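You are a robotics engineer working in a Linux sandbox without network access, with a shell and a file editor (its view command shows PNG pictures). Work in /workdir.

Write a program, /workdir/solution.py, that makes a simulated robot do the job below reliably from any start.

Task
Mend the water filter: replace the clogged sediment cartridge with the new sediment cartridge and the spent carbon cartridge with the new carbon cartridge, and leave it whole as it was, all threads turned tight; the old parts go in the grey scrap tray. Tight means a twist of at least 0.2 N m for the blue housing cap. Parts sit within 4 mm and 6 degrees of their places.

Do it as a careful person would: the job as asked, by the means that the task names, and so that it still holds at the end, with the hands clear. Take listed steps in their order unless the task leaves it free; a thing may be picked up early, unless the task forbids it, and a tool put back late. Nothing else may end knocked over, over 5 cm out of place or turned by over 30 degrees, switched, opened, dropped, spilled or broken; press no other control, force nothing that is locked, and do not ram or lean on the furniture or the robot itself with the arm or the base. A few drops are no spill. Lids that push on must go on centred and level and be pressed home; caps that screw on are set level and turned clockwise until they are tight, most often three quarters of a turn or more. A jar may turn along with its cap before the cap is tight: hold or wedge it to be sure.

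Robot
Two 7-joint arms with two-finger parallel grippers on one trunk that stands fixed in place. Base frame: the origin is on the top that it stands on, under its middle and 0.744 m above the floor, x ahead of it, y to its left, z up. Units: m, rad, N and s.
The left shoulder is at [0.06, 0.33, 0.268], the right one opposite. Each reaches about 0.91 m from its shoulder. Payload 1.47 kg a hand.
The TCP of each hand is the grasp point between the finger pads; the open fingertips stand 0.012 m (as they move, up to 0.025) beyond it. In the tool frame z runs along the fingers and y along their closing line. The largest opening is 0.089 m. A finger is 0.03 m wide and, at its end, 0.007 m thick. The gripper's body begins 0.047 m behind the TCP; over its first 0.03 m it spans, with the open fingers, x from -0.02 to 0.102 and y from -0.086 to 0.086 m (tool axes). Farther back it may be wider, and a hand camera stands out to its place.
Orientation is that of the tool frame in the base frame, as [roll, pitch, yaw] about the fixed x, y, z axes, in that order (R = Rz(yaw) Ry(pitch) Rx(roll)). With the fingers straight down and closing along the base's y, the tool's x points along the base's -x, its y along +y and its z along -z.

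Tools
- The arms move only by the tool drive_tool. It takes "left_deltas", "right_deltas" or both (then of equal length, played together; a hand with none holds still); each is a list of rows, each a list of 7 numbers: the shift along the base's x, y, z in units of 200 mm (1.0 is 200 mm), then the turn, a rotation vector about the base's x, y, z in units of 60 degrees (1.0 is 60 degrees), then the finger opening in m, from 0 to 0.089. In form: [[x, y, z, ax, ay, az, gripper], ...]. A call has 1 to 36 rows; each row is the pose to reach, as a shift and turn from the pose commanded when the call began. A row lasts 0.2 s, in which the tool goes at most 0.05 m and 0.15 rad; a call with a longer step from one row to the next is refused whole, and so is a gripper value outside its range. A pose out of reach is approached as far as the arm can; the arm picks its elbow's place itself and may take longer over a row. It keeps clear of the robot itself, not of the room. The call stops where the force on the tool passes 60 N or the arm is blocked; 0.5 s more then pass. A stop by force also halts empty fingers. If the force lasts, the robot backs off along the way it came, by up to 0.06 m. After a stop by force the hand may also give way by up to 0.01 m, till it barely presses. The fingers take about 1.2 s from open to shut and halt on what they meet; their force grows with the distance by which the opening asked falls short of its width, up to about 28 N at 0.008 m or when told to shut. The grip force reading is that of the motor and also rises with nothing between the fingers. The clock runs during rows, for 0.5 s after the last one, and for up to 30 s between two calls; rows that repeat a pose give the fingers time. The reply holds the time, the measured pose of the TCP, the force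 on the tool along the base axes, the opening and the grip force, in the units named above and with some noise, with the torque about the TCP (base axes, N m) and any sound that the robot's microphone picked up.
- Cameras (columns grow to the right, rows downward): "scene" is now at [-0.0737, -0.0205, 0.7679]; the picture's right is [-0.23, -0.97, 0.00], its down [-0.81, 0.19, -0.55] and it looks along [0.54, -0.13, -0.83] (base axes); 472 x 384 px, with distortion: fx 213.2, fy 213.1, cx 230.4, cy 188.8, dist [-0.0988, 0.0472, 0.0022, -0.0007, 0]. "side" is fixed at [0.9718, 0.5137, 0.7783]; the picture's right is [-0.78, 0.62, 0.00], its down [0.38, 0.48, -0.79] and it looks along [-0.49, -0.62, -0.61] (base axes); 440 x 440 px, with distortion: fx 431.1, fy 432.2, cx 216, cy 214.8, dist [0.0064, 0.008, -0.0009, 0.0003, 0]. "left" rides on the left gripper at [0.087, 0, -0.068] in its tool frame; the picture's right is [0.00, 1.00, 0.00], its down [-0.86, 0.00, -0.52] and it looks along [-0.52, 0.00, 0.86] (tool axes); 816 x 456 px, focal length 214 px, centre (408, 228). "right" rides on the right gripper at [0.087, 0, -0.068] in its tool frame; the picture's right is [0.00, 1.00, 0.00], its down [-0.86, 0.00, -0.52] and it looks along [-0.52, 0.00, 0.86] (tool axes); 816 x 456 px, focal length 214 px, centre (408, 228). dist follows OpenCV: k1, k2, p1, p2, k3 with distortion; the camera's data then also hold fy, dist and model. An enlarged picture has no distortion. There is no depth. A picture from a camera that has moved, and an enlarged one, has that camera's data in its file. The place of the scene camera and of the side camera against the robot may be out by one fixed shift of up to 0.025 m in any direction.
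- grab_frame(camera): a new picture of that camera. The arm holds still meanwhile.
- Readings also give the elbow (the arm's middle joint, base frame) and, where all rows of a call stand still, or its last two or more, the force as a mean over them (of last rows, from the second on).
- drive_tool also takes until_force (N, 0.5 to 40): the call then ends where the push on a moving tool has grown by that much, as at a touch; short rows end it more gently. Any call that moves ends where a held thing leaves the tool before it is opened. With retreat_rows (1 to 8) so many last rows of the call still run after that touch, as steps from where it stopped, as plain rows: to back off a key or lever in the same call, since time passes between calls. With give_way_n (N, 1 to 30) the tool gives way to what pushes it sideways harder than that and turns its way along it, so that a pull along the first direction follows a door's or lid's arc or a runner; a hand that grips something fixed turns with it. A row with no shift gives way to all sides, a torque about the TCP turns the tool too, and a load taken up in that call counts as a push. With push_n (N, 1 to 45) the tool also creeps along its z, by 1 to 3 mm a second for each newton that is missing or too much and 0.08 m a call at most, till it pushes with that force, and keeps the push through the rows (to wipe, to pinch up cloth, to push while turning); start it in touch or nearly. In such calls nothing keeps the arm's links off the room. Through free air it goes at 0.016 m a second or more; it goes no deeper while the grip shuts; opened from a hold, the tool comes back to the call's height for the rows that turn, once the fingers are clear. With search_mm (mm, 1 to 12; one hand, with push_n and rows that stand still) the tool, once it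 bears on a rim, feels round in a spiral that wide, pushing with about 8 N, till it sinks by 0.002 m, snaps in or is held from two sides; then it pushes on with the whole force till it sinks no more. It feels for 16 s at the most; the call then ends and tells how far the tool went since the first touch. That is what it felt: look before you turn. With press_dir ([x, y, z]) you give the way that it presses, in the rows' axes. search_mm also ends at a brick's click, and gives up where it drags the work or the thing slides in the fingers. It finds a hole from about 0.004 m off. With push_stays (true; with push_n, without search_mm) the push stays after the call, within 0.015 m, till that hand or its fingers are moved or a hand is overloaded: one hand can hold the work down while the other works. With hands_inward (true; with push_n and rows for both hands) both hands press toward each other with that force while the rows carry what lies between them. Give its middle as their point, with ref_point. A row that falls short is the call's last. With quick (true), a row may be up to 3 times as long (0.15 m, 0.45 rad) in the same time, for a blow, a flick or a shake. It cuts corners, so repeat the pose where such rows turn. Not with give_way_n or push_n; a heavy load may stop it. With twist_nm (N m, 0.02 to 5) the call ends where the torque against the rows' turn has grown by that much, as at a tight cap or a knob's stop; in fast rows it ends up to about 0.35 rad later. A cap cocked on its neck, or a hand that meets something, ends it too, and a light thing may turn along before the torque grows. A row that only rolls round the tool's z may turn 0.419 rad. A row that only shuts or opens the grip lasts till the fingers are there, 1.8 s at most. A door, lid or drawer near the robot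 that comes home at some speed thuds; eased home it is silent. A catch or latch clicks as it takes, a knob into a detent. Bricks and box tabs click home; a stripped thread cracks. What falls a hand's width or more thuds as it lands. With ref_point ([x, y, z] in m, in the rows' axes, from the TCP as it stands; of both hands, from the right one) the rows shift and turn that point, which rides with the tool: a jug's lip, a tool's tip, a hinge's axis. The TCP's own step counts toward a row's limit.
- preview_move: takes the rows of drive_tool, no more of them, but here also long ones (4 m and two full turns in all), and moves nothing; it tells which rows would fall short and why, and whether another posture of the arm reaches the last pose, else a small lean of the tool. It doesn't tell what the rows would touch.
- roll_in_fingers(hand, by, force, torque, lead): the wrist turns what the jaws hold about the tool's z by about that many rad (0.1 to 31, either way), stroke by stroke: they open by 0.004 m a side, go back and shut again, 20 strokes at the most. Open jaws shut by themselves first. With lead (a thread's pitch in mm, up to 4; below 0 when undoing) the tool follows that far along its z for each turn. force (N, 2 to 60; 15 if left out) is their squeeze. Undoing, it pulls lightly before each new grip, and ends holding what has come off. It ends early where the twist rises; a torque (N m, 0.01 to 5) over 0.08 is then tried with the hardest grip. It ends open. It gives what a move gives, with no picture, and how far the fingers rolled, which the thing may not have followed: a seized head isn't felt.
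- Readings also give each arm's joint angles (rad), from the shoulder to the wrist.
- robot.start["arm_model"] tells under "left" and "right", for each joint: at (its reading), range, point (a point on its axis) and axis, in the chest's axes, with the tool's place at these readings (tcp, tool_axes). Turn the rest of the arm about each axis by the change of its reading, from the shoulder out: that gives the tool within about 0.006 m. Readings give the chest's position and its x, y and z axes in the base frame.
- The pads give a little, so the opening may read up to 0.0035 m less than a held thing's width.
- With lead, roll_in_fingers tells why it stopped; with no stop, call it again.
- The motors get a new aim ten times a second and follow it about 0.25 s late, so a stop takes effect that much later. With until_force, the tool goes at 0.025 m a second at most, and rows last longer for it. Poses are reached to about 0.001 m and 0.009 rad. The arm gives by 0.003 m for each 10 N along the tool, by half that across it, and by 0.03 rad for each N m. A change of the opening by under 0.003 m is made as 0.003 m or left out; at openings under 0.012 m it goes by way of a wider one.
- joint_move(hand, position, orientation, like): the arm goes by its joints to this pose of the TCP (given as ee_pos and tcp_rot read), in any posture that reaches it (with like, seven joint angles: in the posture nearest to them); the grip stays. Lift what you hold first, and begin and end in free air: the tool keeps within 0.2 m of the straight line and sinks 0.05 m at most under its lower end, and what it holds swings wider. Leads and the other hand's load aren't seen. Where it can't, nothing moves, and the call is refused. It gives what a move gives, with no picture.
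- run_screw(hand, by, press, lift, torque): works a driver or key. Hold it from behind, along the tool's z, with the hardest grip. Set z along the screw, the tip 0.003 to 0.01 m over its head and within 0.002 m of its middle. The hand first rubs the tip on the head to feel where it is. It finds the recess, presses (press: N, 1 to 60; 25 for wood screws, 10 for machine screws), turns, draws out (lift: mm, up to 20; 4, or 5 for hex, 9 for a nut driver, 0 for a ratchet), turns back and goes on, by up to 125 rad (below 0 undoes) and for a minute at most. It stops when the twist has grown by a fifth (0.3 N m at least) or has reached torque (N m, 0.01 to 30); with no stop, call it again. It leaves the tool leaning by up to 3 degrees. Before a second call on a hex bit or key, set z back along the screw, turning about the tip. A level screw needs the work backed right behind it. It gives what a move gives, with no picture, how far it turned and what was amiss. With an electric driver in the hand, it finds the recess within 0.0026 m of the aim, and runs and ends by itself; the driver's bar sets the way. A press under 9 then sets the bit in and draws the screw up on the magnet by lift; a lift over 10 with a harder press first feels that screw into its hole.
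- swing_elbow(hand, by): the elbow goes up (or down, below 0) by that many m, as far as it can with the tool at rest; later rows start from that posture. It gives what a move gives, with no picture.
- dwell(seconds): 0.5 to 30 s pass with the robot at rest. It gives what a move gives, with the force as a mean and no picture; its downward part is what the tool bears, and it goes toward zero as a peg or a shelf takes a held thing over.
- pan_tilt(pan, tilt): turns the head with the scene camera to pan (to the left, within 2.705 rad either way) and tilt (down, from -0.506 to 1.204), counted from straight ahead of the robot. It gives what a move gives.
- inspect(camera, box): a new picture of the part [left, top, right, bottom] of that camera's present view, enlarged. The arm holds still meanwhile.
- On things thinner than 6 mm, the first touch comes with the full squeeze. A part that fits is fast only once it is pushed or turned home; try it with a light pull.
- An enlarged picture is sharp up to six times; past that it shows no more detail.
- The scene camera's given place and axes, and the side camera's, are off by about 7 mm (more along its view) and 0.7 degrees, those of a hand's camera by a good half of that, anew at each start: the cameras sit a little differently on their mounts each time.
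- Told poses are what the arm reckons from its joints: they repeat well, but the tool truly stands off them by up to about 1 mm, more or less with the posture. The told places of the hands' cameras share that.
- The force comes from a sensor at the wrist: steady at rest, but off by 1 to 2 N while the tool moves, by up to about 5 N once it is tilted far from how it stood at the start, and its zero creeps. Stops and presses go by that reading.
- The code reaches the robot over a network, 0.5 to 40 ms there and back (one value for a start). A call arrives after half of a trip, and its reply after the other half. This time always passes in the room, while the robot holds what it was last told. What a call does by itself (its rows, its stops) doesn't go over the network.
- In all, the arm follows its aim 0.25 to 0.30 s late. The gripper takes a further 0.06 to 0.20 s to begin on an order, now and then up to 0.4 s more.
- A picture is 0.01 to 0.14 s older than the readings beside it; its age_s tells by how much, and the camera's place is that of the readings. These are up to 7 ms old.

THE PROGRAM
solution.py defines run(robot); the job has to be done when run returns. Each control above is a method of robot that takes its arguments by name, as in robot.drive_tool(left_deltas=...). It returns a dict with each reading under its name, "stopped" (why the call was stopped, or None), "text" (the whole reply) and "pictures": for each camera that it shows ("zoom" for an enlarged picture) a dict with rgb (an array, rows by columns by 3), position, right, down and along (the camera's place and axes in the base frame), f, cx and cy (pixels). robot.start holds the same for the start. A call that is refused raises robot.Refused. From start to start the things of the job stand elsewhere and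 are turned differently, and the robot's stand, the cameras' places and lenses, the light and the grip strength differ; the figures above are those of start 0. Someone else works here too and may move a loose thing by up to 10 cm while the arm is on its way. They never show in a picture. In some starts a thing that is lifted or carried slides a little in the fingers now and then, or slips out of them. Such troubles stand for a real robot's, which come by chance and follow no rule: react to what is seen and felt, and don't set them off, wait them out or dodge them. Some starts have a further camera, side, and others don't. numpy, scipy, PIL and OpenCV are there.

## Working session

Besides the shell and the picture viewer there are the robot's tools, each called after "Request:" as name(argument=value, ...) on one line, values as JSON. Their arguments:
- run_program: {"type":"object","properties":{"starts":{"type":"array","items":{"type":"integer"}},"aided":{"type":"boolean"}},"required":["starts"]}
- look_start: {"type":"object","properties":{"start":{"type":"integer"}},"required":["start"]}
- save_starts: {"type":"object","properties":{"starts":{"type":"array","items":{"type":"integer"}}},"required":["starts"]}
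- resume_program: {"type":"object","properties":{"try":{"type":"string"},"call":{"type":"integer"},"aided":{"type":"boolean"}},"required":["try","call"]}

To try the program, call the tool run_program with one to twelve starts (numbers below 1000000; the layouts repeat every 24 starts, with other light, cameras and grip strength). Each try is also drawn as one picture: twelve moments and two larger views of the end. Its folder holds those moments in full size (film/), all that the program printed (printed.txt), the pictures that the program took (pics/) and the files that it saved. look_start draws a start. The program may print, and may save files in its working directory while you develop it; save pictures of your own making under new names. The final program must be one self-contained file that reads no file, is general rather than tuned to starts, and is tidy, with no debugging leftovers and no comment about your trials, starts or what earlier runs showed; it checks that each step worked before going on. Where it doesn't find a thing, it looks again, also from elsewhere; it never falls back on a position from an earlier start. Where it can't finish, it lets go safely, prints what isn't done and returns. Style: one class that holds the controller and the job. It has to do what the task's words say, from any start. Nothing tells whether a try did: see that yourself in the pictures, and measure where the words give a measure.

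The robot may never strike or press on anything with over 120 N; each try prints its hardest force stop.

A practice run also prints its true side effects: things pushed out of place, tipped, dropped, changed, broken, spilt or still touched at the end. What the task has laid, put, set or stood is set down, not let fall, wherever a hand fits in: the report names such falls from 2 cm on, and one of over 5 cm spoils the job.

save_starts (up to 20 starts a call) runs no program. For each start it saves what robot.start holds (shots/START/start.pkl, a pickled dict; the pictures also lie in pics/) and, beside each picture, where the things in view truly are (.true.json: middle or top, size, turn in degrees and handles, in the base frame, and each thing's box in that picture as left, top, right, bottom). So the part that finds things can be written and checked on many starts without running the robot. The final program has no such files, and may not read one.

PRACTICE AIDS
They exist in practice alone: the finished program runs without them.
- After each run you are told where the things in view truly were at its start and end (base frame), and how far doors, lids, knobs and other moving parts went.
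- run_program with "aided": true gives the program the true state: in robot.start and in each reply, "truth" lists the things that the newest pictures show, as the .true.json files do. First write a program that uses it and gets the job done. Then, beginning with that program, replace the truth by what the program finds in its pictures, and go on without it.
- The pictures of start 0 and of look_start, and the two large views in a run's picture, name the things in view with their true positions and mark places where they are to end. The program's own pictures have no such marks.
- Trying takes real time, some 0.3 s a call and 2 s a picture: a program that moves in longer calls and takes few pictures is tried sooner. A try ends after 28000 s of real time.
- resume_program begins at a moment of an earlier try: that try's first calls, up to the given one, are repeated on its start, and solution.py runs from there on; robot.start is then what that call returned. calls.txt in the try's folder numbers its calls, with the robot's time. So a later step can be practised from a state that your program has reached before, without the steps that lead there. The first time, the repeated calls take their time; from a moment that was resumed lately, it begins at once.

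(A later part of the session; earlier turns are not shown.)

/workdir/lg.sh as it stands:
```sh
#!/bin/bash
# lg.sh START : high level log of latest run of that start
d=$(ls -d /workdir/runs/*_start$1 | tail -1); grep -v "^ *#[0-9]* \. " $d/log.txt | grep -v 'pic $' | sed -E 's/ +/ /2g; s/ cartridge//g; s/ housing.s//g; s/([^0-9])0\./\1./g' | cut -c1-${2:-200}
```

Request:
run_program(starts=[2,3,7,11,13,14,16,17], aided=true)

```text
start 2: the program ran to its end; ended at 694 s after 402 calls; force stops 0; side effects: none; picture: runs/017_start2/film.png
truly, at the start (base frame, m): three stage water filter middle [0.616, 0.029, 0.057], turned 85.0 degrees; new sediment cartridge middle [0.591, -0.412, 0.017], turned 1.0 degrees; new carbon cartridge middle [0.592, -0.155, 0.034], turned 173.0 degrees; resin cartridge middle [0.634, 0.108, 0.088], turned 85.0 degrees; blue housing cap middle [0.62, -0.065, 0.143], turned 85.0 degrees; blue housing cap middle [0.627, 0.022, 0.144], turned 166.0 degrees; blue housing cap middle [0.634, 0.108, 0.143], turned 85.0 degrees; clogged sediment cartridge middle [0.62, -0.065, 0.088], turned 85.0 degrees; spent carbon cartridge middle [0.627, 0.022, 0.088], turned 85.0 degrees; filter scrap top [0.545, 0.332, -0.001], turned 104.0 degrees; cartridge board middle [0.581, -0.278, 0.0], turned 93.0 degrees; water filter leaflet middle [0.181, 0.042, 0.128], turned 87.0 degrees
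truly, at the end (base frame, m): three stage water filter middle [0.615, 0.028, 0.057], turned 85.0 degrees; new sediment cartridge middle [0.621, -0.067, 0.088], turned -127.0 degrees; new carbon cartridge middle [0.628, 0.021, 0.088], turned 157.0 degrees; resin cartridge middle [0.634, 0.107, 0.088], turned 85.0 degrees; blue housing cap middle [0.619, -0.065, 0.143], turned -78.0 degrees; blue housing cap middle [0.627, 0.021, 0.143], turned 111.0 degrees; blue housing cap middle [0.634, 0.107, 0.143], turned 85.0 degrees; clogged sediment cartridge middle [0.583, 0.34, 0.061], turned 160.0 degrees; spent carbon cartridge middle [0.497, 0.327, 0.061], turned 175.0 degrees; filter scrap top [0.545, 0.332, -0.001], turned 104.0 degrees
The filter is mended. |  sim 694.4 wall 780

start 3: the program ran to its end; ended at 840 s after 470 calls; force stops 0; side effects: none; picture: runs/017_start3/film.png
truly, at the start (base frame, m): three stage water filter middle [0.584, -0.052, 0.061], turned 80.0 degrees; new sediment cartridge middle [0.575, -0.228, 0.063], turned 85.0 degrees; new carbon cartridge middle [0.645, -0.399, 0.07], turned 145.0 degrees; resin cartridge middle [0.611, 0.03, 0.093], turned 80.0 degrees; blue housing cap middle [0.579, -0.15, 0.151], turned 80.0 degrees; blue housing cap middle [0.595, -0.06, 0.153], turned -85.0 degrees; blue housing cap middle [0.611, 0.03, 0.151], turned 80.0 degrees; clogged sediment cartridge middle [0.579, -0.15, 0.093], turned 80.0 degrees; spent carbon cartridge middle [0.595, -0.06, 0.093], turned 80.0 degrees; filter scrap top [0.508, 0.239, -0.001], turned 100.0 degrees; water filter leaflet middle [0.195, -0.023, 0.128], turned 88.0 degrees
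truly, at the end (base frame, m): three stage water filter middle [0.584, -0.052, 0.061], turned 80.0 degrees; new sediment cartridge middle [0.579, -0.149, 0.093], turned 45.0 degrees; new carbon cartridge middle [0.595, -0.061, 0.093], turned -154.0 degrees; resin cartridge middle [0.611, 0.029, 0.093], turned 80.0 degrees; blue housing cap middle [0.579, -0.15, 0.151], turned -16.0 degrees; blue housing cap middle [0.595, -0.06, 0.151], turned 120.0 degrees; blue housing cap middle [0.611, 0.029, 0.151], turned 80.0 degrees; clogged sediment cartridge middle [0.461, 0.227, 0.064], turned 131.0 degrees; spent carbon cartridge middle [0.548, 0.245, 0.064], turned 131.0 degrees; filter scrap top [0.508, 0.239, -0.001], turned 100.0 degrees
Trouble: the new sediment cartridge slipped out of the fingers. | Trouble: the carbon housing's cap is stuck. | Trouble: the arm was stopped: stopped (right hand): the held thing left the tool; the commanded pose is now th | Trouble: the new carbon cartridge does not show in its housing. | Trouble: the new carbon cartridge does not show in its housing. | The filter is mended. |  sim 839.9 wall 938

start 7: the program ran to its end; ended at 652 s after 395 calls; force stops 0; side effects: none; picture: runs/017_start7/film.png
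truly, at the start (base frame, m): three stage water filter middle [0.598, 0.004, 0.058], turned 100.0 degrees; new sediment cartridge middle [0.397, -0.463, 0.018], turned 176.0 degrees; new carbon cartridge middle [0.51, -0.494, 0.018], turned 175.0 degrees; resin cartridge middle [0.595, 0.084, 0.088], turned 100.0 degrees; blue housing cap middle [0.624, -0.083, 0.142], turned 100.0 degrees; blue housing cap middle [0.61, 0.0, 0.143], turned -135.0 degrees; blue housing cap middle [0.595, 0.084, 0.142], turned 100.0 degrees; clogged sediment cartridge middle [0.624, -0.083, 0.088], turned 100.0 degrees; spent carbon cartridge middle [0.61, 0.0, 0.088], turned 100.0 degrees; filter scrap top [0.579, 0.29, 0.001], turned 91.0 degrees; water filter leaflet middle [0.175, 0.048, 0.129], turned 80.0 degrees; grey scrap tray middle [0.579, 0.29, 0.015], turned 91.0 degrees
truly, at the end (base frame, m): three stage water filter middle [0.597, 0.003, 0.058], turned 100.0 degrees; new sediment cartridge middle [0.624, -0.085, 0.088], turned -26.0 degrees; new carbon cartridge middle [0.61, 0.001, 0.088], turned -26.0 degrees; resin cartridge middle [0.595, 0.083, 0.088], turned 100.0 degrees; blue housing cap middle [0.624, -0.084, 0.142], turned 111.0 degrees; blue housing cap middle [0.61, -0.001, 0.142], turned -21.0 degrees; blue housing cap middle [0.595, 0.083, 0.142], turned 100.0 degrees; clogged sediment cartridge middle [0.621, 0.285, 0.061], turned 159.0 degrees; spent carbon cartridge middle [0.533, 0.283, 0.061], turned 174.0 degrees; filter scrap top [0.579, 0.29, 0.001], turned 91.0 degrees
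The filter is mended. |  sim 651.9 wall 730

start 11: the program ran to its end; ended at 421 s after 247 calls; force stops 0; side effects: none; picture: runs/017_start11/film.png
truly, at the start (base frame, m): three stage water filter middle [0.6, 0.049, 0.061], turned 97.0 degrees; new sediment cartridge middle [0.552, -0.219, 0.07], turned 22.0 degrees; new carbon cartridge middle [0.501, -0.093, 0.06], turned -90.0 degrees; resin cartridge middle [0.603, 0.134, 0.093], turned 97.0 degrees; blue housing cap middle [0.623, -0.046, 0.152], turned -108.0 degrees; blue housing cap middle [0.613, 0.044, 0.151], turned 97.0 degrees; blue housing cap middle [0.603, 0.134, 0.151], turned 97.0 degrees; clogged sediment cartridge middle [0.623, -0.046, 0.093], turned 97.0 degrees; spent carbon cartridge middle [0.613, 0.044, 0.093], turned 97.0 degrees; filter scrap top [0.51, 0.321, 0.0], turned 107.0 degrees; water filter leaflet middle [0.179, -0.004, 0.129], turned 101.0 degrees; grey scrap tray middle [0.51, 0.321, 0.014], turned 107.0 degrees
truly, at the end (base frame, m): three stage water filter middle [0.6, 0.049, 0.061], turned 97.0 degrees; new sediment cartridge middle [0.623, -0.045, 0.093], turned -52.0 degrees; new carbon cartridge middle [0.501, -0.093, 0.06], turned -90.0 degrees; resin cartridge middle [0.603, 0.134, 0.093], turned 97.0 degrees; blue housing cap middle [0.452, 0.015, 0.033], turned -137.0 degrees; blue housing cap middle [0.613, 0.044, 0.151], turned 97.0 degrees; blue housing cap middle [0.603, 0.134, 0.151], turned 97.0 degrees; clogged sediment cartridge middle [0.552, 0.333, 0.064], turned 154.0 degrees; spent carbon cartridge middle [0.613, 0.044, 0.093], turned 97.0 degrees; filter scrap top [0.51, 0.321, 0.0], turned 107.0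 degrees
Trouble: the sediment housing's cap slipped out of the fingers. | Trouble: the fingers missed the sediment housing's cap. | Trouble: the fingers missed the sediment housing's cap. | Trouble: the sediment housing's cap is not where it was. | Trouble: no hand can grip the sediment housing's cap where it is. | Trouble: no hand can grip the sediment housing's cap where it is. | Not done: close the sediment housing, open the carbon housing, scrap the old carbon cartridge, put in the new |  sim 420.8 wall 492

start 13: the program ran to its end; ended at 1158 s after 608 calls; force stops 0; side effects: none; picture: runs/017_start13/film.png
truly, at the start (base frame, m): three stage water filter middle [0.545, -0.039, 0.063], turned 99.0 degrees; new sediment cartridge middle [0.574, -0.298, 0.072], turned 87.0 degrees; new carbon cartridge middle [0.582, -0.519, 0.02], turned 3.0 degrees; resin cartridge middle [0.544, 0.048, 0.096], turned 99.0 degrees; blue housing cap middle [0.574, -0.135, 0.157], turned -93.0 degrees; blue housing cap middle [0.559, -0.044, 0.155], turned 99.0 degrees; blue housing cap middle [0.544, 0.048, 0.155], turned 99.0 degrees; clogged sediment cartridge middle [0.574, -0.135, 0.096], turned 99.0 degrees; spent carbon cartridge middle [0.559, -0.044, 0.096], turned 99.0 degrees; filter scrap top [0.508, 0.244, 0.0], turned 96.0 degrees; water filter leaflet middle [0.18, -0.021, 0.128], turned 92.0 degrees; cartridge board middle [0.524, -0.349, 0.001], turned 94.0 degrees; grey scrap tray middle [0.508, 0.244, 0.012], turned 96.0 degrees
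truly, at the end (base frame, m): three stage water filter middle [0.546, -0.04, 0.063], turned 100.0 degrees; new sediment cartridge middle [0.576, -0.136, 0.096], turned 38.0 degrees; new carbon cartridge middle [0.558, -0.045, 0.096], turned 129.0 degrees; resin cartridge middle [0.544, 0.048, 0.096], turned 99.0 degrees; blue housing cap middle [0.575, -0.136, 0.155], turned -145.0 degrees; blue housing cap middle [0.559, -0.044, 0.155], turned 82.0 degrees; blue housing cap middle [0.544, 0.048, 0.155], turned 100.0 degrees; clogged sediment cartridge middle [0.465, 0.239, 0.066], turned 130.0 degrees; spent carbon cartridge middle [0.554, 0.25, 0.066], turned 144.0 degrees; filter scrap top [0.508, 0.244, 0.0], turned 96.0 degrees
Trouble: the sediment housing's cap slipped out of the fingers. | Trouble: the sediment housing's cap does not come off. | Trouble: the sediment housing's cap does not come off. | Trouble: the sediment housing's cap does not come off. | Trouble: the sediment housing's cap does not come off. | The filter is mended. |  sim 1157.6 wall 1273

start 14: the program ran to its end; ended at 781 s after 458 calls; force stops 0; side effects: none; picture: runs/017_start14/film.png
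truly, at the start (base frame, m): three stage water filter middle [0.568, -0.012, 0.061], turned 106.0 degrees; new sediment cartridge middle [0.437, -0.388, 0.07], turned 139.0 degrees; new carbon cartridge middle [0.679, -0.237, 0.021], turned -75.0 degrees; resin cartridge middle [0.558, 0.068, 0.091], turned 106.0 degrees; blue housing cap middle [0.604, -0.097, 0.145], turned 145.0 degrees; blue housing cap middle [0.581, -0.014, 0.146], turned -110.0 degrees; blue housing cap middle [0.558, 0.068, 0.145], turned 106.0 degrees; clogged sediment cartridge middle [0.604, -0.097, 0.091], turned 106.0 degrees; spent carbon cartridge middle [0.581, -0.014, 0.091], turned 106.0 degrees; filter scrap top [0.512, 0.272, 0.003], turned 92.0 degrees; water filter leaflet middle [0.196, 0.021, 0.132], turned 92.0 degrees; cartridge board middle [0.519, -0.34, 0.004], turned 104.0 degrees; grey scrap tray middle [0.512, 0.272, 0.016], turned 92.0 degrees
truly, at the end (base frame, m): three stage water filter middle [0.568, -0.012, 0.061], turned 105.0 degrees; new sediment cartridge middle [0.604, -0.097, 0.091], turned 110.0 degrees; new carbon cartridge middle [0.579, -0.016, 0.091], turned 176.0 degrees; resin cartridge middle [0.558, 0.067, 0.091], turned 105.0 degrees; blue housing cap middle [0.603, -0.097, 0.145], turned 131.0 degrees; blue housing cap middle [0.58, -0.015, 0.145], turned -17.0 degrees; blue housing cap middle [0.558, 0.067, 0.145], turned 105.0 degrees; clogged sediment cartridge middle [0.549, 0.274, 0.064], turned 166.0 degrees; spent carbon cartridge middle [0.463, 0.276, 0.064], turned 166.0 degrees; filter scrap top [0.512, 0.272, 0.003], turned 92.0 degrees
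Trouble: the new carbon cartridge does not show in its housing. | Trouble: the new carbon cartridge does not show in its housing. | The filter is mended. |  sim 781.3 wall 867

start 16: the program ran to its end; ended at 705 s after 372 calls; force stops 0; side effects: none; picture: runs/017_start16/film.png
truly, at the start (base frame, m): three stage water filter middle [0.478, -0.252, 0.062], turned 7.0 degrees; new sediment cartridge middle [0.085, -0.177, 0.022], turned -92.0 degrees; new carbon cartridge middle [0.172, -0.263, 0.07], turned 133.0 degrees; resin cartridge middle [0.56, -0.254, 0.092], turned 7.0 degrees; blue housing cap middle [0.388, -0.274, 0.147], turned 7.0 degrees; blue housing cap middle [0.474, -0.264, 0.147], turned 7.0 degrees; blue housing cap middle [0.56, -0.254, 0.147], turned 7.0 degrees; clogged sediment cartridge middle [0.388, -0.274, 0.092], turned 7.0 degrees; spent carbon cartridge middle [0.474, -0.264, 0.092], turned 7.0 degrees; filter scrap top [0.795, -0.173, 0.004], turned 21.0 degrees; water filter leaflet middle [0.471, 0.166, 0.132], turned 8.0 degrees; cartridge board middle [0.227, -0.209, 0.004], turned -2.0 degrees
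truly, at the end (base frame, m): three stage water filter middle [0.478, -0.252, 0.062], turned 7.0 degrees; new sediment cartridge middle [0.387, -0.273, 0.092], turned 177.0 degrees; new carbon cartridge middle [0.474, -0.263, 0.092], turned 14.0 degrees; resin cartridge middle [0.559, -0.254, 0.092], turned 7.0 degrees; blue housing cap middle [0.388, -0.274, 0.147], turned 119.0 degrees; blue housing cap middle [0.473, -0.264, 0.147], turned -113.0 degrees; blue housing cap middle [0.559, -0.254, 0.147], turned 7.0 degrees; clogged sediment cartridge middle [0.774, -0.128, 0.065], turned 82.0 degrees; spent carbon cartridge middle [0.768, -0.23, 0.065], turned 22.0 degrees; filter scrap top [0.795, -0.173, 0.004], turned 21.0 degrees
The filter is mended. |  sim 705.3 wall 782

start 17: the program ran to its end; ended at 629 s after 350 calls; force stops 0; side effects: none; picture: runs/017_start17/film.png
truly, at the start (base frame, m): three stage water filter middle [0.568, -0.263, 0.054], turned 9.0 degrees; new sediment cartridge middle [0.188, -0.214, 0.062], turned 60.0 degrees; new carbon cartridge middle [0.207, -0.293, 0.062], turned 114.0 degrees; resin cartridge middle [0.646, -0.263, 0.083], turned 9.0 degrees; blue housing cap middle [0.482, -0.288, 0.137], turned 75.0 degrees; blue housing cap middle [0.564, -0.275, 0.136], turned 9.0 degrees; blue housing cap middle [0.646, -0.263, 0.136], turned 9.0 degrees; clogged sediment cartridge middle [0.482, -0.288, 0.083], turned 9.0 degrees; spent carbon cartridge middle [0.564, -0.275, 0.083], turned 9.0 degrees; filter scrap top [0.827, -0.178, -0.002], turned 1.0 degrees; cartridge board middle [0.252, -0.232, -0.001], turned -4.0 degrees; water filter leaflet middle [0.554, 0.175, 0.126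], turned -7.0 degrees
truly, at the end (base frame, m): three stage water filter middle [0.568, -0.263, 0.054], turned 9.0 degrees; new sediment cartridge middle [0.483, -0.289, 0.083], turned 118.0 degrees; new carbon cartridge middle [0.564, -0.275, 0.083], turned -158.0 degrees; resin cartridge middle [0.646, -0.263, 0.083], turned 9.0 degrees; blue housing cap middle [0.482, -0.288, 0.136], turned 66.0 degrees; blue housing cap middle [0.564, -0.275, 0.136], turned -3.0 degrees; blue housing cap middle [0.646, -0.263, 0.136], turned 9.0 degrees; clogged sediment cartridge middle [0.825, -0.221, 0.057], turned 54.0 degrees; spent carbon cartridge middle [0.784, -0.131, 0.057], turned 9.0 degrees; filter scrap top [0.827, -0.178, -0.002], turned 1.0 degrees
The filter is mended. |  sim 628.7 wall 736
```

```bash
cd /workdir && cp -r src src_b3; ./lg.sh 11 190 | sed -n '18,200p'
```

```text
  = search <new carbon [ .5017 -.0929 .0618] [-.01 -.01 1. ]> [ .5017 -.0929 .0618] -> [[.7656,[ .501 -.0928 .0628],[.0046 .0172 .9998]],[.7573,[ .5007 -.0931 .0618],[ .0233 -.0006 .9997]],[
  = polish <new carbon [ .5014 -.0933 .0616] [-. -. 1.]> -> .5677 (.2s)
> open_housing 0
 > unscrew <sediment cap [ .6243 -.046 .1512] [. . 1.]>
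  = refit_filter -> True [.6138 .0431 7.9739] (.8s)
  = refit_filter -> True [.6135 .0431 7.9715] (1.4s)
  = comes_away -> False (.0s)
  = comes_away -> True (.0s)
 > set_down [goal[.44 .004 .032],goal[.428 .064 .032],goal[ .392 -.044 .032]..8]
  = carry_to -> [[[.44 .004 .0752],z[ . . -1.]],.0673] (.1s)
  = lower [[.44 .004 .0752],z[ . . -1.]] .0200 -> .0026 (.0s)
  #66 pic TRUE blue housing[.44, .004, .032]y-39t0
  = in_sight <sediment cap [.4405 .0047 .035 ] [. . 1.]> -> True (.0s)
> scrap_old 0
 > take <clogged sediment [ .6237 -.0456 .0934] [. . 1.]> [goal[.592 .297 .064],goal[.563 .289 .064],goal[.477 .265 .064]..12]
  = refit_filter -> True [.6128 .044 7.9749] (.6s)
  = plan <clogged sediment [ .6237 -.0456 .0934] [. . 1.]> -> plan(left c1.23 hold([-.0097 . .062 ],[ .199 -. -.98 ]) open .071 [[ .6223 -.0432 .1561],z[ .1 -.17 -.98]]) (.5s)
  > pick plan(left c1.23 hold([-.0097 . .062 ],[ .199 -. -.98 ]) open .071 [[ .6223 -.0432 .1561],z[ .1 -.17 -.98]]) [V,V]
   = refit_filter -> True [.6131 .044 7.9713] (.8s)
 > set_down [goal[.592 .297 .064],goal[.563 .289 .064],goal[.477 .265 .064]..12]
  = carry_to -> [[[.5486 .332 .1269],z[ .2 -. -.98]],.0713] (.2s)
  = lower [[.5486 .332 .1269],z[ .2 -. -.98]] .0200 -> .0012 (.0s)
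  #95 pic TRUE clogged sedi[.552, .333, .064]y154t0
  = in_sight <clogged sediment [.5519 .3322 .0654] [-. -. 1.]> -> True (.0s)
 = find_tray [.508 .32 .014] -> solid[.508 .324 .014] (.3s)
> insert_new 0
 > take <new sediment [ .5517 -.2197 .0709] [-. -. 1.]> [goal[ .624 -.046 .093]]
  > locate <new sediment [ .5517 -.2197 .0709] [-. -. 1.]>
   = search <new sediment [ .5517 -.2197 .0709] [-. -. 1.]> [ .5517 -.2197 .0709] -> [[.7721,[ .5527 -.2193 .0716],[.0022 .0062 1. ]],[.4592,[ .6137 -.0376 .0972],[ .1837 -.3612 .9142]],[.44
   = polish <new sediment [ .5521 -.2193 .0711] [-. -. 1.]> -> .6891 (.2s)
  = plan <new sediment [ .5521 -.2193 .0711] [-. -. 1.]> -> plan(right c.00 hold([. . .0602],[-. -. -1.]) open .071 [[ .5521 -.2193 .1313],z[ . . -1.]]) (.2s)
  > pick plan(right c.00 hold([. . .0602],[-. -. -1.]) open .071 [[ .5521 -.2193 .1313],z[ . . -1.]]) [V,V]
   = polish <new sediment [ .5527 -.2201 .0718] [-. -. 1.]> -> .6317 (.3s)
 = carry_to -> [[[ .6237 -.0456 .1536],z[ . . -1.]],.0713] (.2s)
 = lower [[ .6237 -.0456 .1536],z[ . . -1.]] -> .0017 (.0s)
 #127 pic TRUE new sediment[.623, -.045, .093]y-52t0
 = refit_filter -> True [.6129 .044 7.9736] (.5s)
 = in_sight <new sediment [ .6237 -.0456 .0934] [. . 1.]> -> True (.1s)
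> close_housing 0
 > take <sediment cap [.4405 .0047 .035 ] [. . 1.]> [goal[ .624 -.046 .151]]
  > locate <sediment cap [.4405 .0047 .035 ] [. . 1.]>
   = search <sediment cap [.4405 .0047 .035 ] [. . 1.]> [.4405 .0047 .035 ] -> [[.6355,[.4407 .0043 .0403],[.0169 .0185 .9997]],[.6211,[.4397 .0041 .0374],[ .0528 -.0052 .9986]],[.6199,[.439
   = polish <sediment cap [.4407 .0043 .0338] [. . 1.]> -> .4904 (.2s)
  = plan <sediment cap [.4407 .0043 .0338] [. . 1.]> -> plan(right c.01 hold([. . .0428],[-. -. -1.]) open .067 [[.4407 .0043 .0766],z[-. -. -1.]]) (.1s)
  > pick plan(right c.01 hold([. . .0428],[-. -. -1.]) open .067 [[.4407 .0043 .0766],z[-. -. -1.]]) [V,V]
   = polish <sediment cap [.4411 .0041 .0335] [. . 1.]> -> .4317 (.2s)
   !! pick: the sediment cap slipped out of the fingers
Trouble: the sediment cap slipped out of the fingers.
> recover
 #149 pic TRUE blue housing[.359, .103, .032]y118t180
 = refit_filter -> True [.6129 .044 7.9731] (.5s)
> close_housing 0
 > take <sediment cap [.441 .0046 .036 ] [. . 1.]> [goal[ .624 -.046 .151]]
  > locate <sediment cap [.441 .0046 .036 ] [. . 1.]>
   = search <sediment cap [.441 .0046 .036 ] [. . 1.]> [.441 .0046 .036 ] -> [[.8436,[.3567 .1066 .0348],[-.1724 .071 -.9825]],[.8285,[.3573 .1066 .0344],[-.137 .1377 -.9809]],[.6881,[.3579 
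   = search <sediment cap [.3567 .1066 .0348] [-.17 .07 -.98]> [.3567 .1066 .0348] -> [[.5257,[.3625 .1026 .0495],[ .2281 -.0868 .9697]],[.5221,[.3626 .1034 .0493],[ .2452 -.107 .9636]],[.51
   = polish <sediment cap [.3633 .1025 .0456] [ .21 -.09 .97]> -> .3590 (.1s)
  = plan <sediment cap [.3633 .1025 .0456] [ .21 -.09 .97]> -> plan(right c.13 hold([. . .0428],[-. -. -1.]) open .067 [[.3721 .0987 .0873],z[-.21 .09 -.97]]) (.0s)
  > pick plan(right c.13 hold([. . .0428],[-. -. -1.]) open .067 [[.3721 .0987 .0873],z[-.21 .09 -.97]]) [V,V]
   = polish <sediment cap [.3588 .1038 .0519] [ . -. 1.]> -> .4074 (.5s)
   !! pick: the fingers missed the sediment cap
Trouble: the fingers missed the sediment cap.
> recover
 = refit_filter -> True [.613 .044 7.9722] (.4s)
> close_housing 0
 > take <sediment cap [.3588 .1038 .0519] [ . -. 1.]> [goal[ .624 -.046 .151]]
  > locate <sediment cap [.3588 .1038 .0519] [ . -. 1.]>
   = search <sediment cap [.3588 .1038 .0519] [ . -. 1.]> [.3588 .1038 .0519] -> [[.5230,[.3634 .1032 .0515],[ .2281 -.0999 .9685]],[.5160,[.3576 .1078 .0453],[-.312 .3824 -.8697]],[.4813,[.
   = polish <sediment cap [.3607 .1039 .0563] [-. . 1.]> -> .4615 (.2s)
  = plan <sediment cap [.3607 .1039 .0563] [-. . 1.]> -> plan(right c.05 hold([. . .0428],[-. -. -1.]) open .067 [[.3607 .1039 .0991],z[ . -. -1.]]) (.0s)
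  > pick plan(right c.05 hold([. . .0428],[-. -. -1.]) open .067 [[.3607 .1039 .0991],z[ . -. -1.]]) [V,V]
   = polish <sediment cap [.3602 .1032 .0571] [. . 1.]> -> .3690 (.3s)
   !! pick: the fingers missed the sediment cap
Trouble: the fingers missed the sediment cap.
> recover
 = refit_filter -> True [.6129 .044 7.9737] (.5s)
> close_housing 0
 > take <sediment cap [.3602 .1032 .0571] [. . 1.]> [goal[ .624 -.046 .151]]
  > locate <sediment cap [.3602 .1032 .0571] [. . 1.]>
   = search <sediment cap [.3602 .1032 .0571] [. . 1.]> [.3602 .1032 .0571] -> [[.5734,[.3638 .1019 .0435],[ .4724 -.254 -.844 ]],[.5315,[.3642 .1032 .0503],[ .2288 -.0959 .9687]],[.5279,[.3
   = polish <sediment cap [.3609 .1029 .0513] [ .47 -.25 -.85]> -> .8063 (.1s)
  > restand <sediment cap [.3609 .1029 .0513] [ .47 -.25 -.85]> [V,V] [ .6237 -.0456 .1512]
   = plan <sediment cap [.3609 .1029 .0513] [ .47 -.25 -.85]> -> plan(right c.18 hold([-.0132 . .0225],[-.717 . .697]) open .089 [[.3543 .1064 .0763],z[-.21 .11 -.97]]) (3.9s)
   > pick plan(right c.18 hold([-.0132 . .0225],[-.717 . .697]) open .089 [[.3543 .1064 .0763],z[-.21 .11 -.97]]) [V,V]
    = polish <sediment cap [.3604 .1031 .0495] [ .45 -.25 -.86]> -> .0648 (.3s)
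    !! pick: the sediment cap is not where it was
Trouble: the sediment cap is not where it was.
> recover
 = refit_filter -> True [.6128 .044 7.9744] (.5s)
> close_housing 0
 > take <sediment cap [.3604 .1031 .0495] [ .45 -.25 -.86]> [goal[ .624 -.046 .151]]
  > locate <sediment cap [.3604 .1031 .0495] [ .45 -.25 -.86]>
   = search <sediment cap [.3604 .1031 .0495] [ .45 -.25 -.86]> [.3604 .1031 .0495] -> [[.6322,[.3613 .107 .0392],[ .0232 .1432 -.9894]],[.5458,[.3595 .1016 .0542],[-.1125 -.1714 .9788]],[.5
   = polish <sediment cap [.359 .1041 .0329] [ . -. -1.]> -> .4551 (.3s)
  > restand <sediment cap [.359 .1041 .0329] [ . -. -1.]> [V,V,V] [ .6237 -.0456 .1512]
   = plan <sediment cap [.359 .1041 .0329] [ . -. -1.]> -> plan(right c.67 hold([-.0088 . .0241],[-.523 . .853]) open .089 [[.3546 .1065 .0581],z[ .46 -.25 -.85]]) (5.8s)
   > pick plan(right c.67 hold([-.0088 . .0241],[-.523 . .853]) open .089 [[.3546 .1065 .0581],z[ .46 -.25 -.85]]) [V,V,V]
    = polish <sediment cap [.3591 .1039 .0334] [ . . -1.]> -> .3986 (.3s)
   > set_down [goal[.452 .016 .033],goal[.452 .016 .033],goal[.452 .016 .033]..48]
    = carry_to -> [[[.4398 .032 .049 ],z[ .49 -.33 -.81]],.0890] (.5s)
    = lower [[.4398 .032 .049 ],z[ .49 -.33 -.81]] .0200 -> .0003 (.0s)
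    #226 pic TRUE blue housing[.452, .015, .033]y-137t119
    = in_sight <sediment cap [.4524 .0161 .0333] [ .43 -.76 -.48]> -> True (.0s)
  > locate <sediment cap [.4524 .0161 .0333] [ .43 -.76 -.48]>
   = search <sediment cap [.4524 .0161 .0333] [ .43 -.76 -.48]> [.4524 .0161 .0333] -> [[.6911,[.4539 .0149 .0311],[ .4251 -.7909 -.4402]],[.6819,[.4529 .0158 .031 ],[ .4379 -.7643 -.4734]],
   = polish <sediment cap [.4535 .0152 .0333] [ .42 -.76 -.49]> -> .7213 (.1s)
  > restand <sediment cap [.4535 .0152 .0333] [ .42 -.76 -.49]> [V,V,V] [ .6237 -.0456 .1512]
   = plan <sediment cap [.4535 .0152 .0333] [ .42 -.76 -.49]> -> None (.2s)
   = plan <sediment cap [.4535 .0152 .0333] [ .42 -.76 -.49]> -> None (.2s)
   !! restand: no hand can grip the sediment cap where it is
Trouble: no hand can grip the sediment cap where it is.
> recover
 = refit_filter -> True [.6131 .044 7.9718] (.4s)
> close_housing 0
 > take <sediment cap [.4535 .0152 .0333] [ .42 -.76 -.49]> [goal[ .624 -.046 .151]]
  > locate <sediment cap [.4535 .0152 .0333] [ .42 -.76 -.49]>
   = search <sediment cap [.4535 .0152 .0333] [ .42 -.76 -.49]> [.4535 .0152 .0333] -> [[.6848,[.4532 .0152 .0311],[ .4273 -.7836 -.4509]],[.6655,[.4532 .017 .0315],[ .4111 -.761 -.5018]],[.
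   = polish <sediment cap [.4535 .0152 .0336] [ .42 -.76 -.49]> -> .4549 (.1s)
  > restand <sediment cap [.4535 .0152 .0336] [ .42 -.76 -.49]> [V,V,V] [ .6237 -.0456 .1512]
   = plan <sediment cap [.4535 .0152 .0336] [ .42 -.76 -.49]> -> None (.2s)
   = plan <sediment cap [.4535 .0152 .0336] [ .42 -.76 -.49]> -> None (.2s)
   !! restand: no hand can grip the sediment cap where it is
Trouble: no hand can grip the sediment cap where it is.
> recover
 = refit_filter -> True [.6131 .044 7.9716] (.5s)
Not done: close the sediment housing, open the carbon housing, scrap the old carbon, put in the new carbon, close the carbon housing.
```

```bash
cd /workdir && grep -n "> unscrew" runs/017_start13/log.txt; n=$(grep -n "> unscrew" runs/017_start13/log.txt | head -1 | cut -d: -f1); sed -n "$((n+8)),$((n+75))p" runs/017_start13/log.txt | sed -E 's/ +/ /g; s/q\[[^]]*, ([-0-9.]+)\]/q7 \1/; s/0\././g' | cut -c1-210
```

```text
75: > unscrew <sediment housing's cap [ 0.573  -0.1348  0.1555] [0. 0. 1.]>
142: > unscrew <sediment housing's cap [ 0.5731 -0.1349  0.1555] [0. 0. 1.]>
207: > unscrew <sediment housing's cap [ 0.5731 -0.1353  0.1628] [0. 0. 1.]>
272: > unscrew <sediment housing's cap [ 0.5733 -0.1355  0.1628] [0. 0. 1.]>
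337: > unscrew <sediment housing's cap [ 0.5735 -0.1355  0.1626] [0. 0. 1.]>
402: > unscrew <sediment housing's cap [ 0.5737 -0.1355  0.1628] [0. 0. 1.]>
588: > unscrew <carbon housing's cap [ 0.5578 -0.0439  0.1552] [0. 0. 1.]>
 = refit_filter -> True [ .5576 -.0436 8.0173] (.6s)
 #59 . rJ t117.8 p[.5727, -.1349, .2407] q7 2.29 F[.1, -.3, .3] T[.06, .02, .0] w.0889 g.1 ez.54 
 #61 pic 
 = refit_filter -> True [ .5575 -.0435 8.0167] (.8s)
 #62 . r t12.2 p[.5726, -.1351, .2404] q7 2.29 F[.0, -.1, .2] T[.02, .01, .0] w.0626 g.1 ez.54 
 #63 . r t122.5 p[.5725, -.135, .1998] q7 2.28 F[.3, .0, .2] T[.01, .05, .0] w.0626 g.0 ez.54 {'until_force': 5} 
 #64 . r t124.3 p[.5731, -.1352, .2006] q7 2.28 F[.0, -.2, .5] T[.02, .02, .0] w.0458 g27.6 ez.54 
 #65 . r t126.5 p[.5732, -.1353, .2008] q7 1.99 F[-.1, .0, .3] T[.01, .0, -.02] w.0458 g28.0 ez.53 
 #66 . r t133.2 p[.573, -.1348, .2039] q7 -2.17 F[-1.1, .0, 2.5] T[-.01, .0, -.04] w.0458 g27.3 ez.53 
 #67 . r t134.7 p[.573, -.1348, .2039] q7 -2.16 F[.0, .2, -.6] T[-.01, .01, .04] w.0458 g28.1 ez.53 {'until_force': 4} STOP stopped in row 5 (right hand): the force on the tool changed by as much as was asked; 
 #68 . r t135.5 p[.573, -.1348, .2039] q7 -2.16 F[-.1, .2, -.3] T[-.01, .0, .04] w.0458 g27.3 ez.53 
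 = comes_away -> False (.0s)
 #69 . r t137.1 p[.573, -.1348, .2039] q7 -2.16 F[.0, .1, -.1] T[-.01, .0, .0] w.0609 g.1 ez.53 
 #70 . r t137.8 p[.573, -.1347, .2028] q7 -2.17 F[.0, .0, .1] T[.01, .01, .0] w.0609 g.1 ez.53 {'until_force': 4} 
 #71 . r t14.8 p[.5729, -.1348, .2028] q7 2.18 F[.2, .0, .3] T[.0, .03, .0] w.0609 g.1 ez.53 
 #72 . r t142.6 p[.5733, -.1348, .2028] q7 2.18 F[.1, .0, .5] T[.0, .01, .0] w.0458 g27.4 ez.53 
 #73 . r t149.5 p[.5732, -.135, .2063] q7 -2.18 F[.0, -.6, .9] T[.09, -.01, -.02] w.0458 g27.4 ez.53 
 #74 . r t15.9 p[.5732, -.135, .2063] q7 -2.18 F[-.1, -.4, -.3] T[.07, .0, .03] w.0458 g27.5 ez.53 {'until_force': 4} STOP stopped in row 4 (right hand): the force on the tool changed by as much as was asked; t
 #75 . r t151.7 p[.5732, -.135, .2063] q7 -2.18 F[.0, -.4, .2] T[.06, .0, .03] w.0458 g27.2 ez.53 
 = comes_away -> False (.0s)
 #76 . r t153.2 p[.5732, -.135, .2062] q7 -2.18 F[.0, -.1, .3] T[.02, .01, -.01] w.0598 g.0 ez.53 
 #77 . r t154.0 p[.5732, -.135, .2062] q7 -2.18 F[-.3, -.3, .2] T[.06, -.04, .0] w.0598 g.0 ez.53 {'until_force': 4} 
 #78 . r t157.1 p[.5725, -.1354, .2054] q7 2.18 F[-.2, -.2, .3] T[.04, -.02, .0] w.0598 g.1 ez.54 
 #79 . r t158.6 p[.5732, -.1355, .2056] q7 2.18 F[.2, -.3, .7] T[.04, .0, -.01] w.0455 g27.0 ez.54 
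 #80 . r t165.8 p[.5726, -.1349, .209] q7 -2.18 F[-.4, -.4, 1.3] T[-.01, -.01, .01] w.0451 g26.9 ez.53 
 #81 . r t167.4 p[.5725, -.1347, .2122] q7 -2.18 F[.1, .1, -.4] T[-.02, .02, -.01] w.0451 g26.5 ez.54 {'until_force': 4} 
 = comes_away -> True (.0s)
 #82 . r t168.5 p[.5726, -.1351, .2276] q7 -2.19 F[-.1, -.2, -.3] T[.04, .0, -.01] w.0451 g26.2 ez.54 {'until_force': 7} 
 #83 . r t169.9 p[.5714, -.1346, .2768] q7 -2.2 F[-.2, -.2, .0] T[.04, -.02, .0] w.0283 g1.8 ez.54 STOP stopped in row 4 (right hand): the held thing left the tool; the commanded pose is now the measured one 
 !! unscrew: the sediment housing's cap slipped out of the fingers
Trouble: the sediment housing's cap slipped out of the fingers.
> recover
 #84 . r t172.0 p[.5718, -.1345, .2769] q7 -2.2 F[-.1, -.2, .6] T[.04, -.01, .0] w.0598 g.1 ez.54 
 #85 . r t173.6 p[.5714, -.1348, .3416] q7 -2.21 F[-.3, -.1, .0] T[.03, -.03, -.01] w.0598 g.0 ez.54 
 #86 . r t177.1 p[.5714, -.1349, .3413] q7 -2.21 F[-.2, -.1, .3] T[.02, -.02, -.01] w.0598 g.1 ez.54 {'seconds': 3} 
 #87 . rJ t178.9 p[.5304, -.1048, .2962] q7 -1.46 F[-.1, .2, .4] T[-.03, .01, -.02] w.0598 g.1 ez.56 
 #88 . rJ t18.5 p[.4779, -.1154, .2565] q7 -.71 F[-.2, -.5, -.1] T[.06, -.04, .02] w.0598 g.1 ez.56 
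 #89 . r t182.3 p[.478, -.1153, .2566] q7 -.71 F[-.2, -.2, -.1] T[.02, -.05, .0] w.0889 g.1 ez.56 
 #90 pic 
 #91 . rJ t184.1 p[.5498, -.0726, .2798] q7 .01 F[-.2, -.4, -.2] T[.07, -.02, .0] w.0889 g.1 ez.54 
 #92 pic 
 = refit_filter -> True [ .5579 -.0434 8.0195] (.5s)
> open_housing 0
 > locate <sediment housing's cap [ .5718 -.1344 .0359] [. . 1.]>
 #93 . rJ t186.2 p[.4916, -.1011, .2201] q7 -.64 F[.0, -.6, .5] T[.09, .01, -.01] w.0889 g.0 ez.56 
 #94 pic 
 #95 . rJ t189.2 p[.5655, -.1751, .2992] q7 1.24 F[-.4, -.1, .6] T[.01, -.03, -.01] w.0889 g.0 ez.56 
 #96 . rJ t19.1 p[.5648, -.1762, .2204] q7 1.24 F[.2, .0, .1] T[.0, .05, -.01] w.0889 g.2 ez.55 
 #97 pic 
 = search <sediment housing's cap [ .5718 -.1344 .0359] [. . 1.]> [ .5718 -.1344 .0359] -> [[.4944,[ .5793 -.1474 .1657],[ .1981 -.4124 .8892]],[.4555,[ .5624 -.0777 .0707],[-.0341 .3524 .9352]],[.4539,[ .5617 
 #98 . rJ t193.3 p[.566, -.1749, .3006] q7 1.24 F[-.3, -.3, .3] T[.05, -.03, .0] w.0889 g.0 ez.56 
 #99 . rJ t195.4 p[.5658, -.3049, .2851] q7 -.01 F[-.1, .1, .5] T[-.01, .01, -.01] w.0889 g.1 ez.56 
 #100 pic 
 #101 . rJ t196.6 p[.5746, -.1396, .2853] q7 .01 F[.3, .0, .2] T[.02, .06, .01] w.0889 g.0 ez.54 
 #102 pic 
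 #103 . rJ t198.2 p[.473, -.0748, .2848] q7 -.64 F[.0, -.1, -.1] T[.02, .02, .0] w.0889 g.0 ez.56 
 #104 pic 
 = search <sediment housing's cap [ .5793 -.1474 .1657] [ .2 -.41 .89]> [ .5793 -.1474 .1657] -> [[.6377,[ .5719 -.1355 .1639],[-.0037 .022 .9998]],[.2957,[ .5047 -.0209 .0695],[.0771 .1163 .9902]],[.2847,[ .49
 = polish <sediment housing's cap [ .5731 -.1351 .1638] [-. -. 1.]> -> .5508 (.1s)
 > unscrew <sediment housing's cap [ .5731 -.1349 .1555] [. . 1.]>
 #105 . rJ t202.8 p[.4803, -.1609, .2566] q7 -.72 F[-.3, .0, .6] T[-.03, -.03, -.03] w.0889 g.1 ez.56 
 #106 pic 
 #107 . rJ t204.6 p[.5547, -.1122, .2792] q7 .02 F[-.3, -.1, .2] T[.02, -.04, -.01] w.0889 g.1 ez.54 
 #108 pic 
 = refit_filter -> True [ .5578 -.0437 8.0206] (.6s)
 #109 . rJ t208.6 p[.5729, -.1357, .2459] q7 2.28 F[.1, -.3, .2] T[.04, .03, .0] w.0889 g.1 ez.54 
 #111 pic 
 = refit_filter -> True [ .5577 -.0437 8.0192] (.9s)
```

```bash
cd /workdir && cat > lo.sh <<'EOF'
#!/bin/bash
# lo.sh START from to [width]: low level log lines
d=$(ls -d /workdir/runs/*_start$1 | tail -1); sed -n "$2,$3p" $d/log.txt | sed -E "s/ +/ /g; s/q\[[^]]*, ([-0-9.]+)\]/q7 \1/; s/([^0-9])0\./\1./g; s/, /,/g; s/STOP stopped/STOP/; s/: the force on the tool changed.*/ F/; s/'until_force'/uf/; s/ housing.s| cartridge//g" | grep -v 'pic $' | cut -c1-${4:-170}
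EOF
chmod +x lo.sh; ./lo.sh 13 151 178; echo ...; ./lo.sh 13 411 425; grep -h "left the tool" runs/01[3-7]*/log.txt | sed -E "s/ +/ /g; s/q\[[^]]*\]//; s/psi.*F\[/F[/" | cut -c1-130
```

```text
 #112 . r t211.0 p[.5729,-.1357,.2459] q7 2.28 F[-.1,-.1,.3] T[.02,.0,.0] w.0626 g.1 ez.54 
 #113 . r t213.1 p[.5728,-.1352,.2056] q7 2.28 F[.2,-.1,.2] T[.02,.04,.0] w.0626 g.0 ez.54 {uf: 5} 
 #114 . r t214.9 p[.573,-.1352,.206] q7 2.28 F[.1,-.1,.3] T[.02,.02,.0] w.0458 g27.6 ez.54 
 #115 . r t217.1 p[.5733,-.1353,.2063] q7 2.02 F[-.9,.0,.9] T[.05,-.01,-.89] w.0455 g27.1 ez.53 
 #116 . r t223.8 p[.5725,-.1346,.21] q7 -2.18 F[-.1,.2,2.9] T[.03,-.04,-.58] w.0455 g26.6 ez.53 
 #117 . r t225.4 p[.5725,-.1346,.21] q7 -2.19 F[.7,.5,.6] T[.01,-.02,-.29] w.0451 g26.4 ez.53 {uf: 4} STOP in row 5 (right hand) F
 #118 . r t226.1 p[.5725,-.1346,.21] q7 -2.19 F[1.2,2.3,.0] T[.01,.02,-.53] w.0451 g26.0 ez.53 
 = comes_away -> False (.0s)
 #119 . r t227.7 p[.5725,-.1357,.2098] q7 -2.21 F[.2,.0,.3] T[.0,.04,-.01] w.0605 g.0 ez.53 
 #120 . r t228.7 p[.5736,-.1358,.2059] q7 -2.2 F[.1,-.4,.7] T[.06,.03,.0] w.0605 g.1 ez.53 {uf: 4} 
 #121 . r t231.6 p[.5734,-.1353,.2063] q7 2.18 F[-.1,-.3,.4] T[.05,.0,-.01] w.0605 g.1 ez.54 
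 #122 . r t233.8 p[.5732,-.135,.2062] q7 2.18 F[-.2,-.3,.8] T[.05,-.02,-.02] w.0458 g27.4 ez.54 
 #123 . r t240.8 p[.5736,-.1353,.2101] q7 -2.17 F[.0,.3,2.5] T[.01,.01,-.63] w.0455 g26.2 ez.53 
 #124 . r t242.3 p[.5736,-.1352,.2101] q7 -2.17 F[-.1,.1,.1] T[.01,-.01,-.31] w.0455 g26.4 ez.53 {uf: 4} STOP in row 5 (right hand) F
 #125 . r t243.1 p[.5736,-.1352,.2101] q7 -2.18 F[.0,.2,.2] T[.01,.0,-.3] w.0455 g26.4 ez.53 
 = comes_away -> False (.0s)
 #126 . r t244.7 p[.5736,-.1352,.2101] q7 -2.18 F[-.2,-.1,.3] T[.02,-.02,.0] w.0605 g.0 ez.53 
 #127 . r t245.6 p[.5738,-.1352,.2065] q7 -2.19 F[-.4,-.1,.2] T[.02,-.04,.0] w.0605 g.0 ez.53 {uf: 4} 
 #128 . r t248.6 p[.5732,-.1348,.2066] q7 2.19 F[-.1,.0,.1] T[.01,.0,-.01] w.0605 g.0 ez.54 
 #129 . r t250.3 p[.5733,-.1349,.207] q7 2.19 F[-.1,-.1,.4] T[.01,.01,-.01] w.0458 g27.2 ez.54 
 #130 . r t257.5 p[.5736,-.1352,.2104] q7 -2.18 F[1.8,1.4,1.0] T[.04,-.05,-.53] w.0455 g27.0 ez.53 
 #131 . r t259.0 p[.5737,-.1352,.2104] q7 -2.19 F[.3,.5,-.4] T[.0,.03,-.33] w.0455 g26.3 ez.53 {uf: 4} STOP in row 5 (right hand) F
 #132 . r t259.8 p[.5737,-.1352,.2104] q7 -2.19 F[.0,.1,.1] T[.03,.02,-.28] w.0455 g26.2 ez.53 
 = comes_away -> False (.0s)
 #133 . r t261.4 p[.5736,-.1352,.2104] q7 -2.2 F[.0,.1,.0] T[-.01,.02,.0] w.0605 g.0 ez.53 
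 #134 . r t262.3 p[.5727,-.1349,.2072] q7 -2.2 F[-.1,-.4,.2] T[.05,-.01,.0] w.0605 g.1 ez.53 {uf: 4} 
 #135 . r t265.4 p[.5725,-.1354,.2064] q7 2.19 F[-.1,-.2,.0] T[.04,.01,.0] w.0605 g.0 ez.54 
 #136 . r t267.1 p[.5731,-.1355,.2068] q7 2.19 F[.3,-.1,.3] T[.02,.05,.0] w.0458 g27.2 ez.54 
...
 #324 . r t655.9 p[.5731,-.1352,.2459] q7 2.3 F[.1,-.1,.6] T[.02,.02,-.01] w.0623 g.0 ez.54 
 #325 . r t658.1 p[.5726,-.1352,.2057] q7 2.3 F[.1,-.1,.6] T[.03,.03,-.02] w.0623 g.1 ez.54 {uf: 5} 
 #326 . r t659.9 p[.5736,-.1354,.2062] q7 2.3 F[.1,-.3,.6] T[.03,.01,-.02] w.0458 g27.3 ez.54 
 #327 . r t662.0 p[.5732,-.1362,.2064] q7 2.02 F[2.9,-1.0,.0] T[.04,.01,-.7] w.0458 g26.9 ez.54 
 #328 . r t668.8 p[.5731,-.1351,.2096] q7 -2.19 F[1.3,-.8,2.8] T[.04,.02,-.76] w.0455 g27.4 ez.53 
 #329 . r t670.2 p[.5731,-.1352,.2097] q7 -2.19 F[.6,-.4,.2] T[.04,.04,-.35] w.0455 g26.7 ez.53 {uf: 4} STOP in row 5 (right hand) F
 #330 . r t671.0 p[.5731,-.1352,.2097] q7 -2.19 F[.3,-.1,.6] T[.06,.06,-.58] w.0455 g26.4 ez.53 
 = comes_away -> False (.0s)
 #331 . r t673.0 p[.5731,-.1352,.2096] q7 -2.21 F[-.1,-.3,.5] T[.05,.0,-.01] w.0609 g.1 ez.53 
 #332 . r t673.9 p[.5741,-.136,.2062] q7 -2.22 F[.0,.1,.6] T[-.01,.02,.0] w.0609 g.0 ez.53 {uf: 4} 
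 #333 . r t676.9 p[.5736,-.1353,.2064] q7 2.19 F[.0,-.3,.4] T[.05,.03,-.01] w.0609 g.1 ez.53 
 #334 . r t678.6 p[.5736,-.1356,.2066] q7 2.19 F[.2,-.5,.4] T[.08,.07,.0] w.0455 g27.5 ez.53 
 #335 . r t685.8 p[.5737,-.1353,.2103] q7 -2.17 F[1.5,.9,2.7] T[.06,.02,-.83] w.0455 g27.5 ez.53 
 #336 . r t687.5 p[.5736,-.1351,.2103] q7 -2.18 F[.1,-.2,.1] T[.05,.07,-.01] w.0455 g27.0 ez.53 {uf: 4} STOP in row 5 (right hand) F
 #337 . r t688.2 p[.5737,-.1358,.2104] q7 -2.2 F[.6,.8,.1] T[.06,.09,.0] w.0455 g27.4 ez.53 
 #172 . r t314.2 p[0.1459, -0.2012, 0.1869] F[0.0, -0.4, -0.5] T[0.05, 0.01, -0.02] w0.0 g14.9 ez0.46 STOP stopped in row 1 (right
 #213 . r t389.2 p[0.5681, -0.1602, 0.1856] F[2.3, 1.5, -0.4] T[0.07, -0.03, 0.02] w0.0 g22.7 ez0.41 {'twist_nm': 0.25} STOP stopp
 #78 . r t157.1 p[0.6202, -0.0501, 0.2416] F[-0.6, -0.4, 0.4] T[0.01, -0.05, 0.0] q5=-0.1 w0.026 g2.1 ez0.54 STOP stopped in row 5
 #212 . r t344.2 p[0.6113, -0.0701, 0.3002] F[0.1, 0.3, 0.1] T[-0.07, -0.01, 0.0] q5=-0.1 w0.0203 g1.5 ez0.50 STOP stopped in row 
 #198 . r t381.4 p[0.4301, -0.153, 0.1722] F[0.2, 0.4, 0.4] T[-0.05, 0.03, -0.01] q5=-0.1 w0.0215 g1.5 ez0.56 STOP stopped in row 
 #143 . r t247.8 p[0.4411, 0.0047, 0.1265]  F[-0.2, -0.1, 0.0] T[0.01, -0.03, -0.01] w0.0264 g1.1 ez0.54 STOP stopped in row 3 (ri
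 #83 . r t169.9 p[0.5714, -0.1346, 0.2768]  F[-0.2, -0.2, 0.0] T[0.04, -0.02, 0.0] w0.0283 g1.8 ez0.54 STOP stopped in row 4 (righ
 #34 . r t76.8 p[0.5744, -0.2373, 0.1529]  F[-1.5, -0.2, -0.1] T[0.02, -0.21, -0.11] w0.0 g22.8 ez0.54 STOP stopped in row 3 (righ
 #242 . r t448.3 p[0.5976, -0.0622, 0.2241]  F[0.2, 0.3, 0.3] T[-0.05, 0.01, -0.01] w0.032 g1.2 ez0.50 {'until_force': 7} STOP sto
 #244 . rJ t450.2 p[0.6027, -0.06, 0.2662]  F[1.4, 2.5, 13.7] T[-0.17, 0.23, -0.01] w0.0 g22.6 ez0.51 STOP stopped (right hand): t
 !! recover: the arm was stopped: stopped (right hand): the held thing left the tool; the commanded pose is now the measured one
Trouble: the arm was stopped: stopped (right hand): the held thing left the tool; the commanded pose is now the measured one.
```

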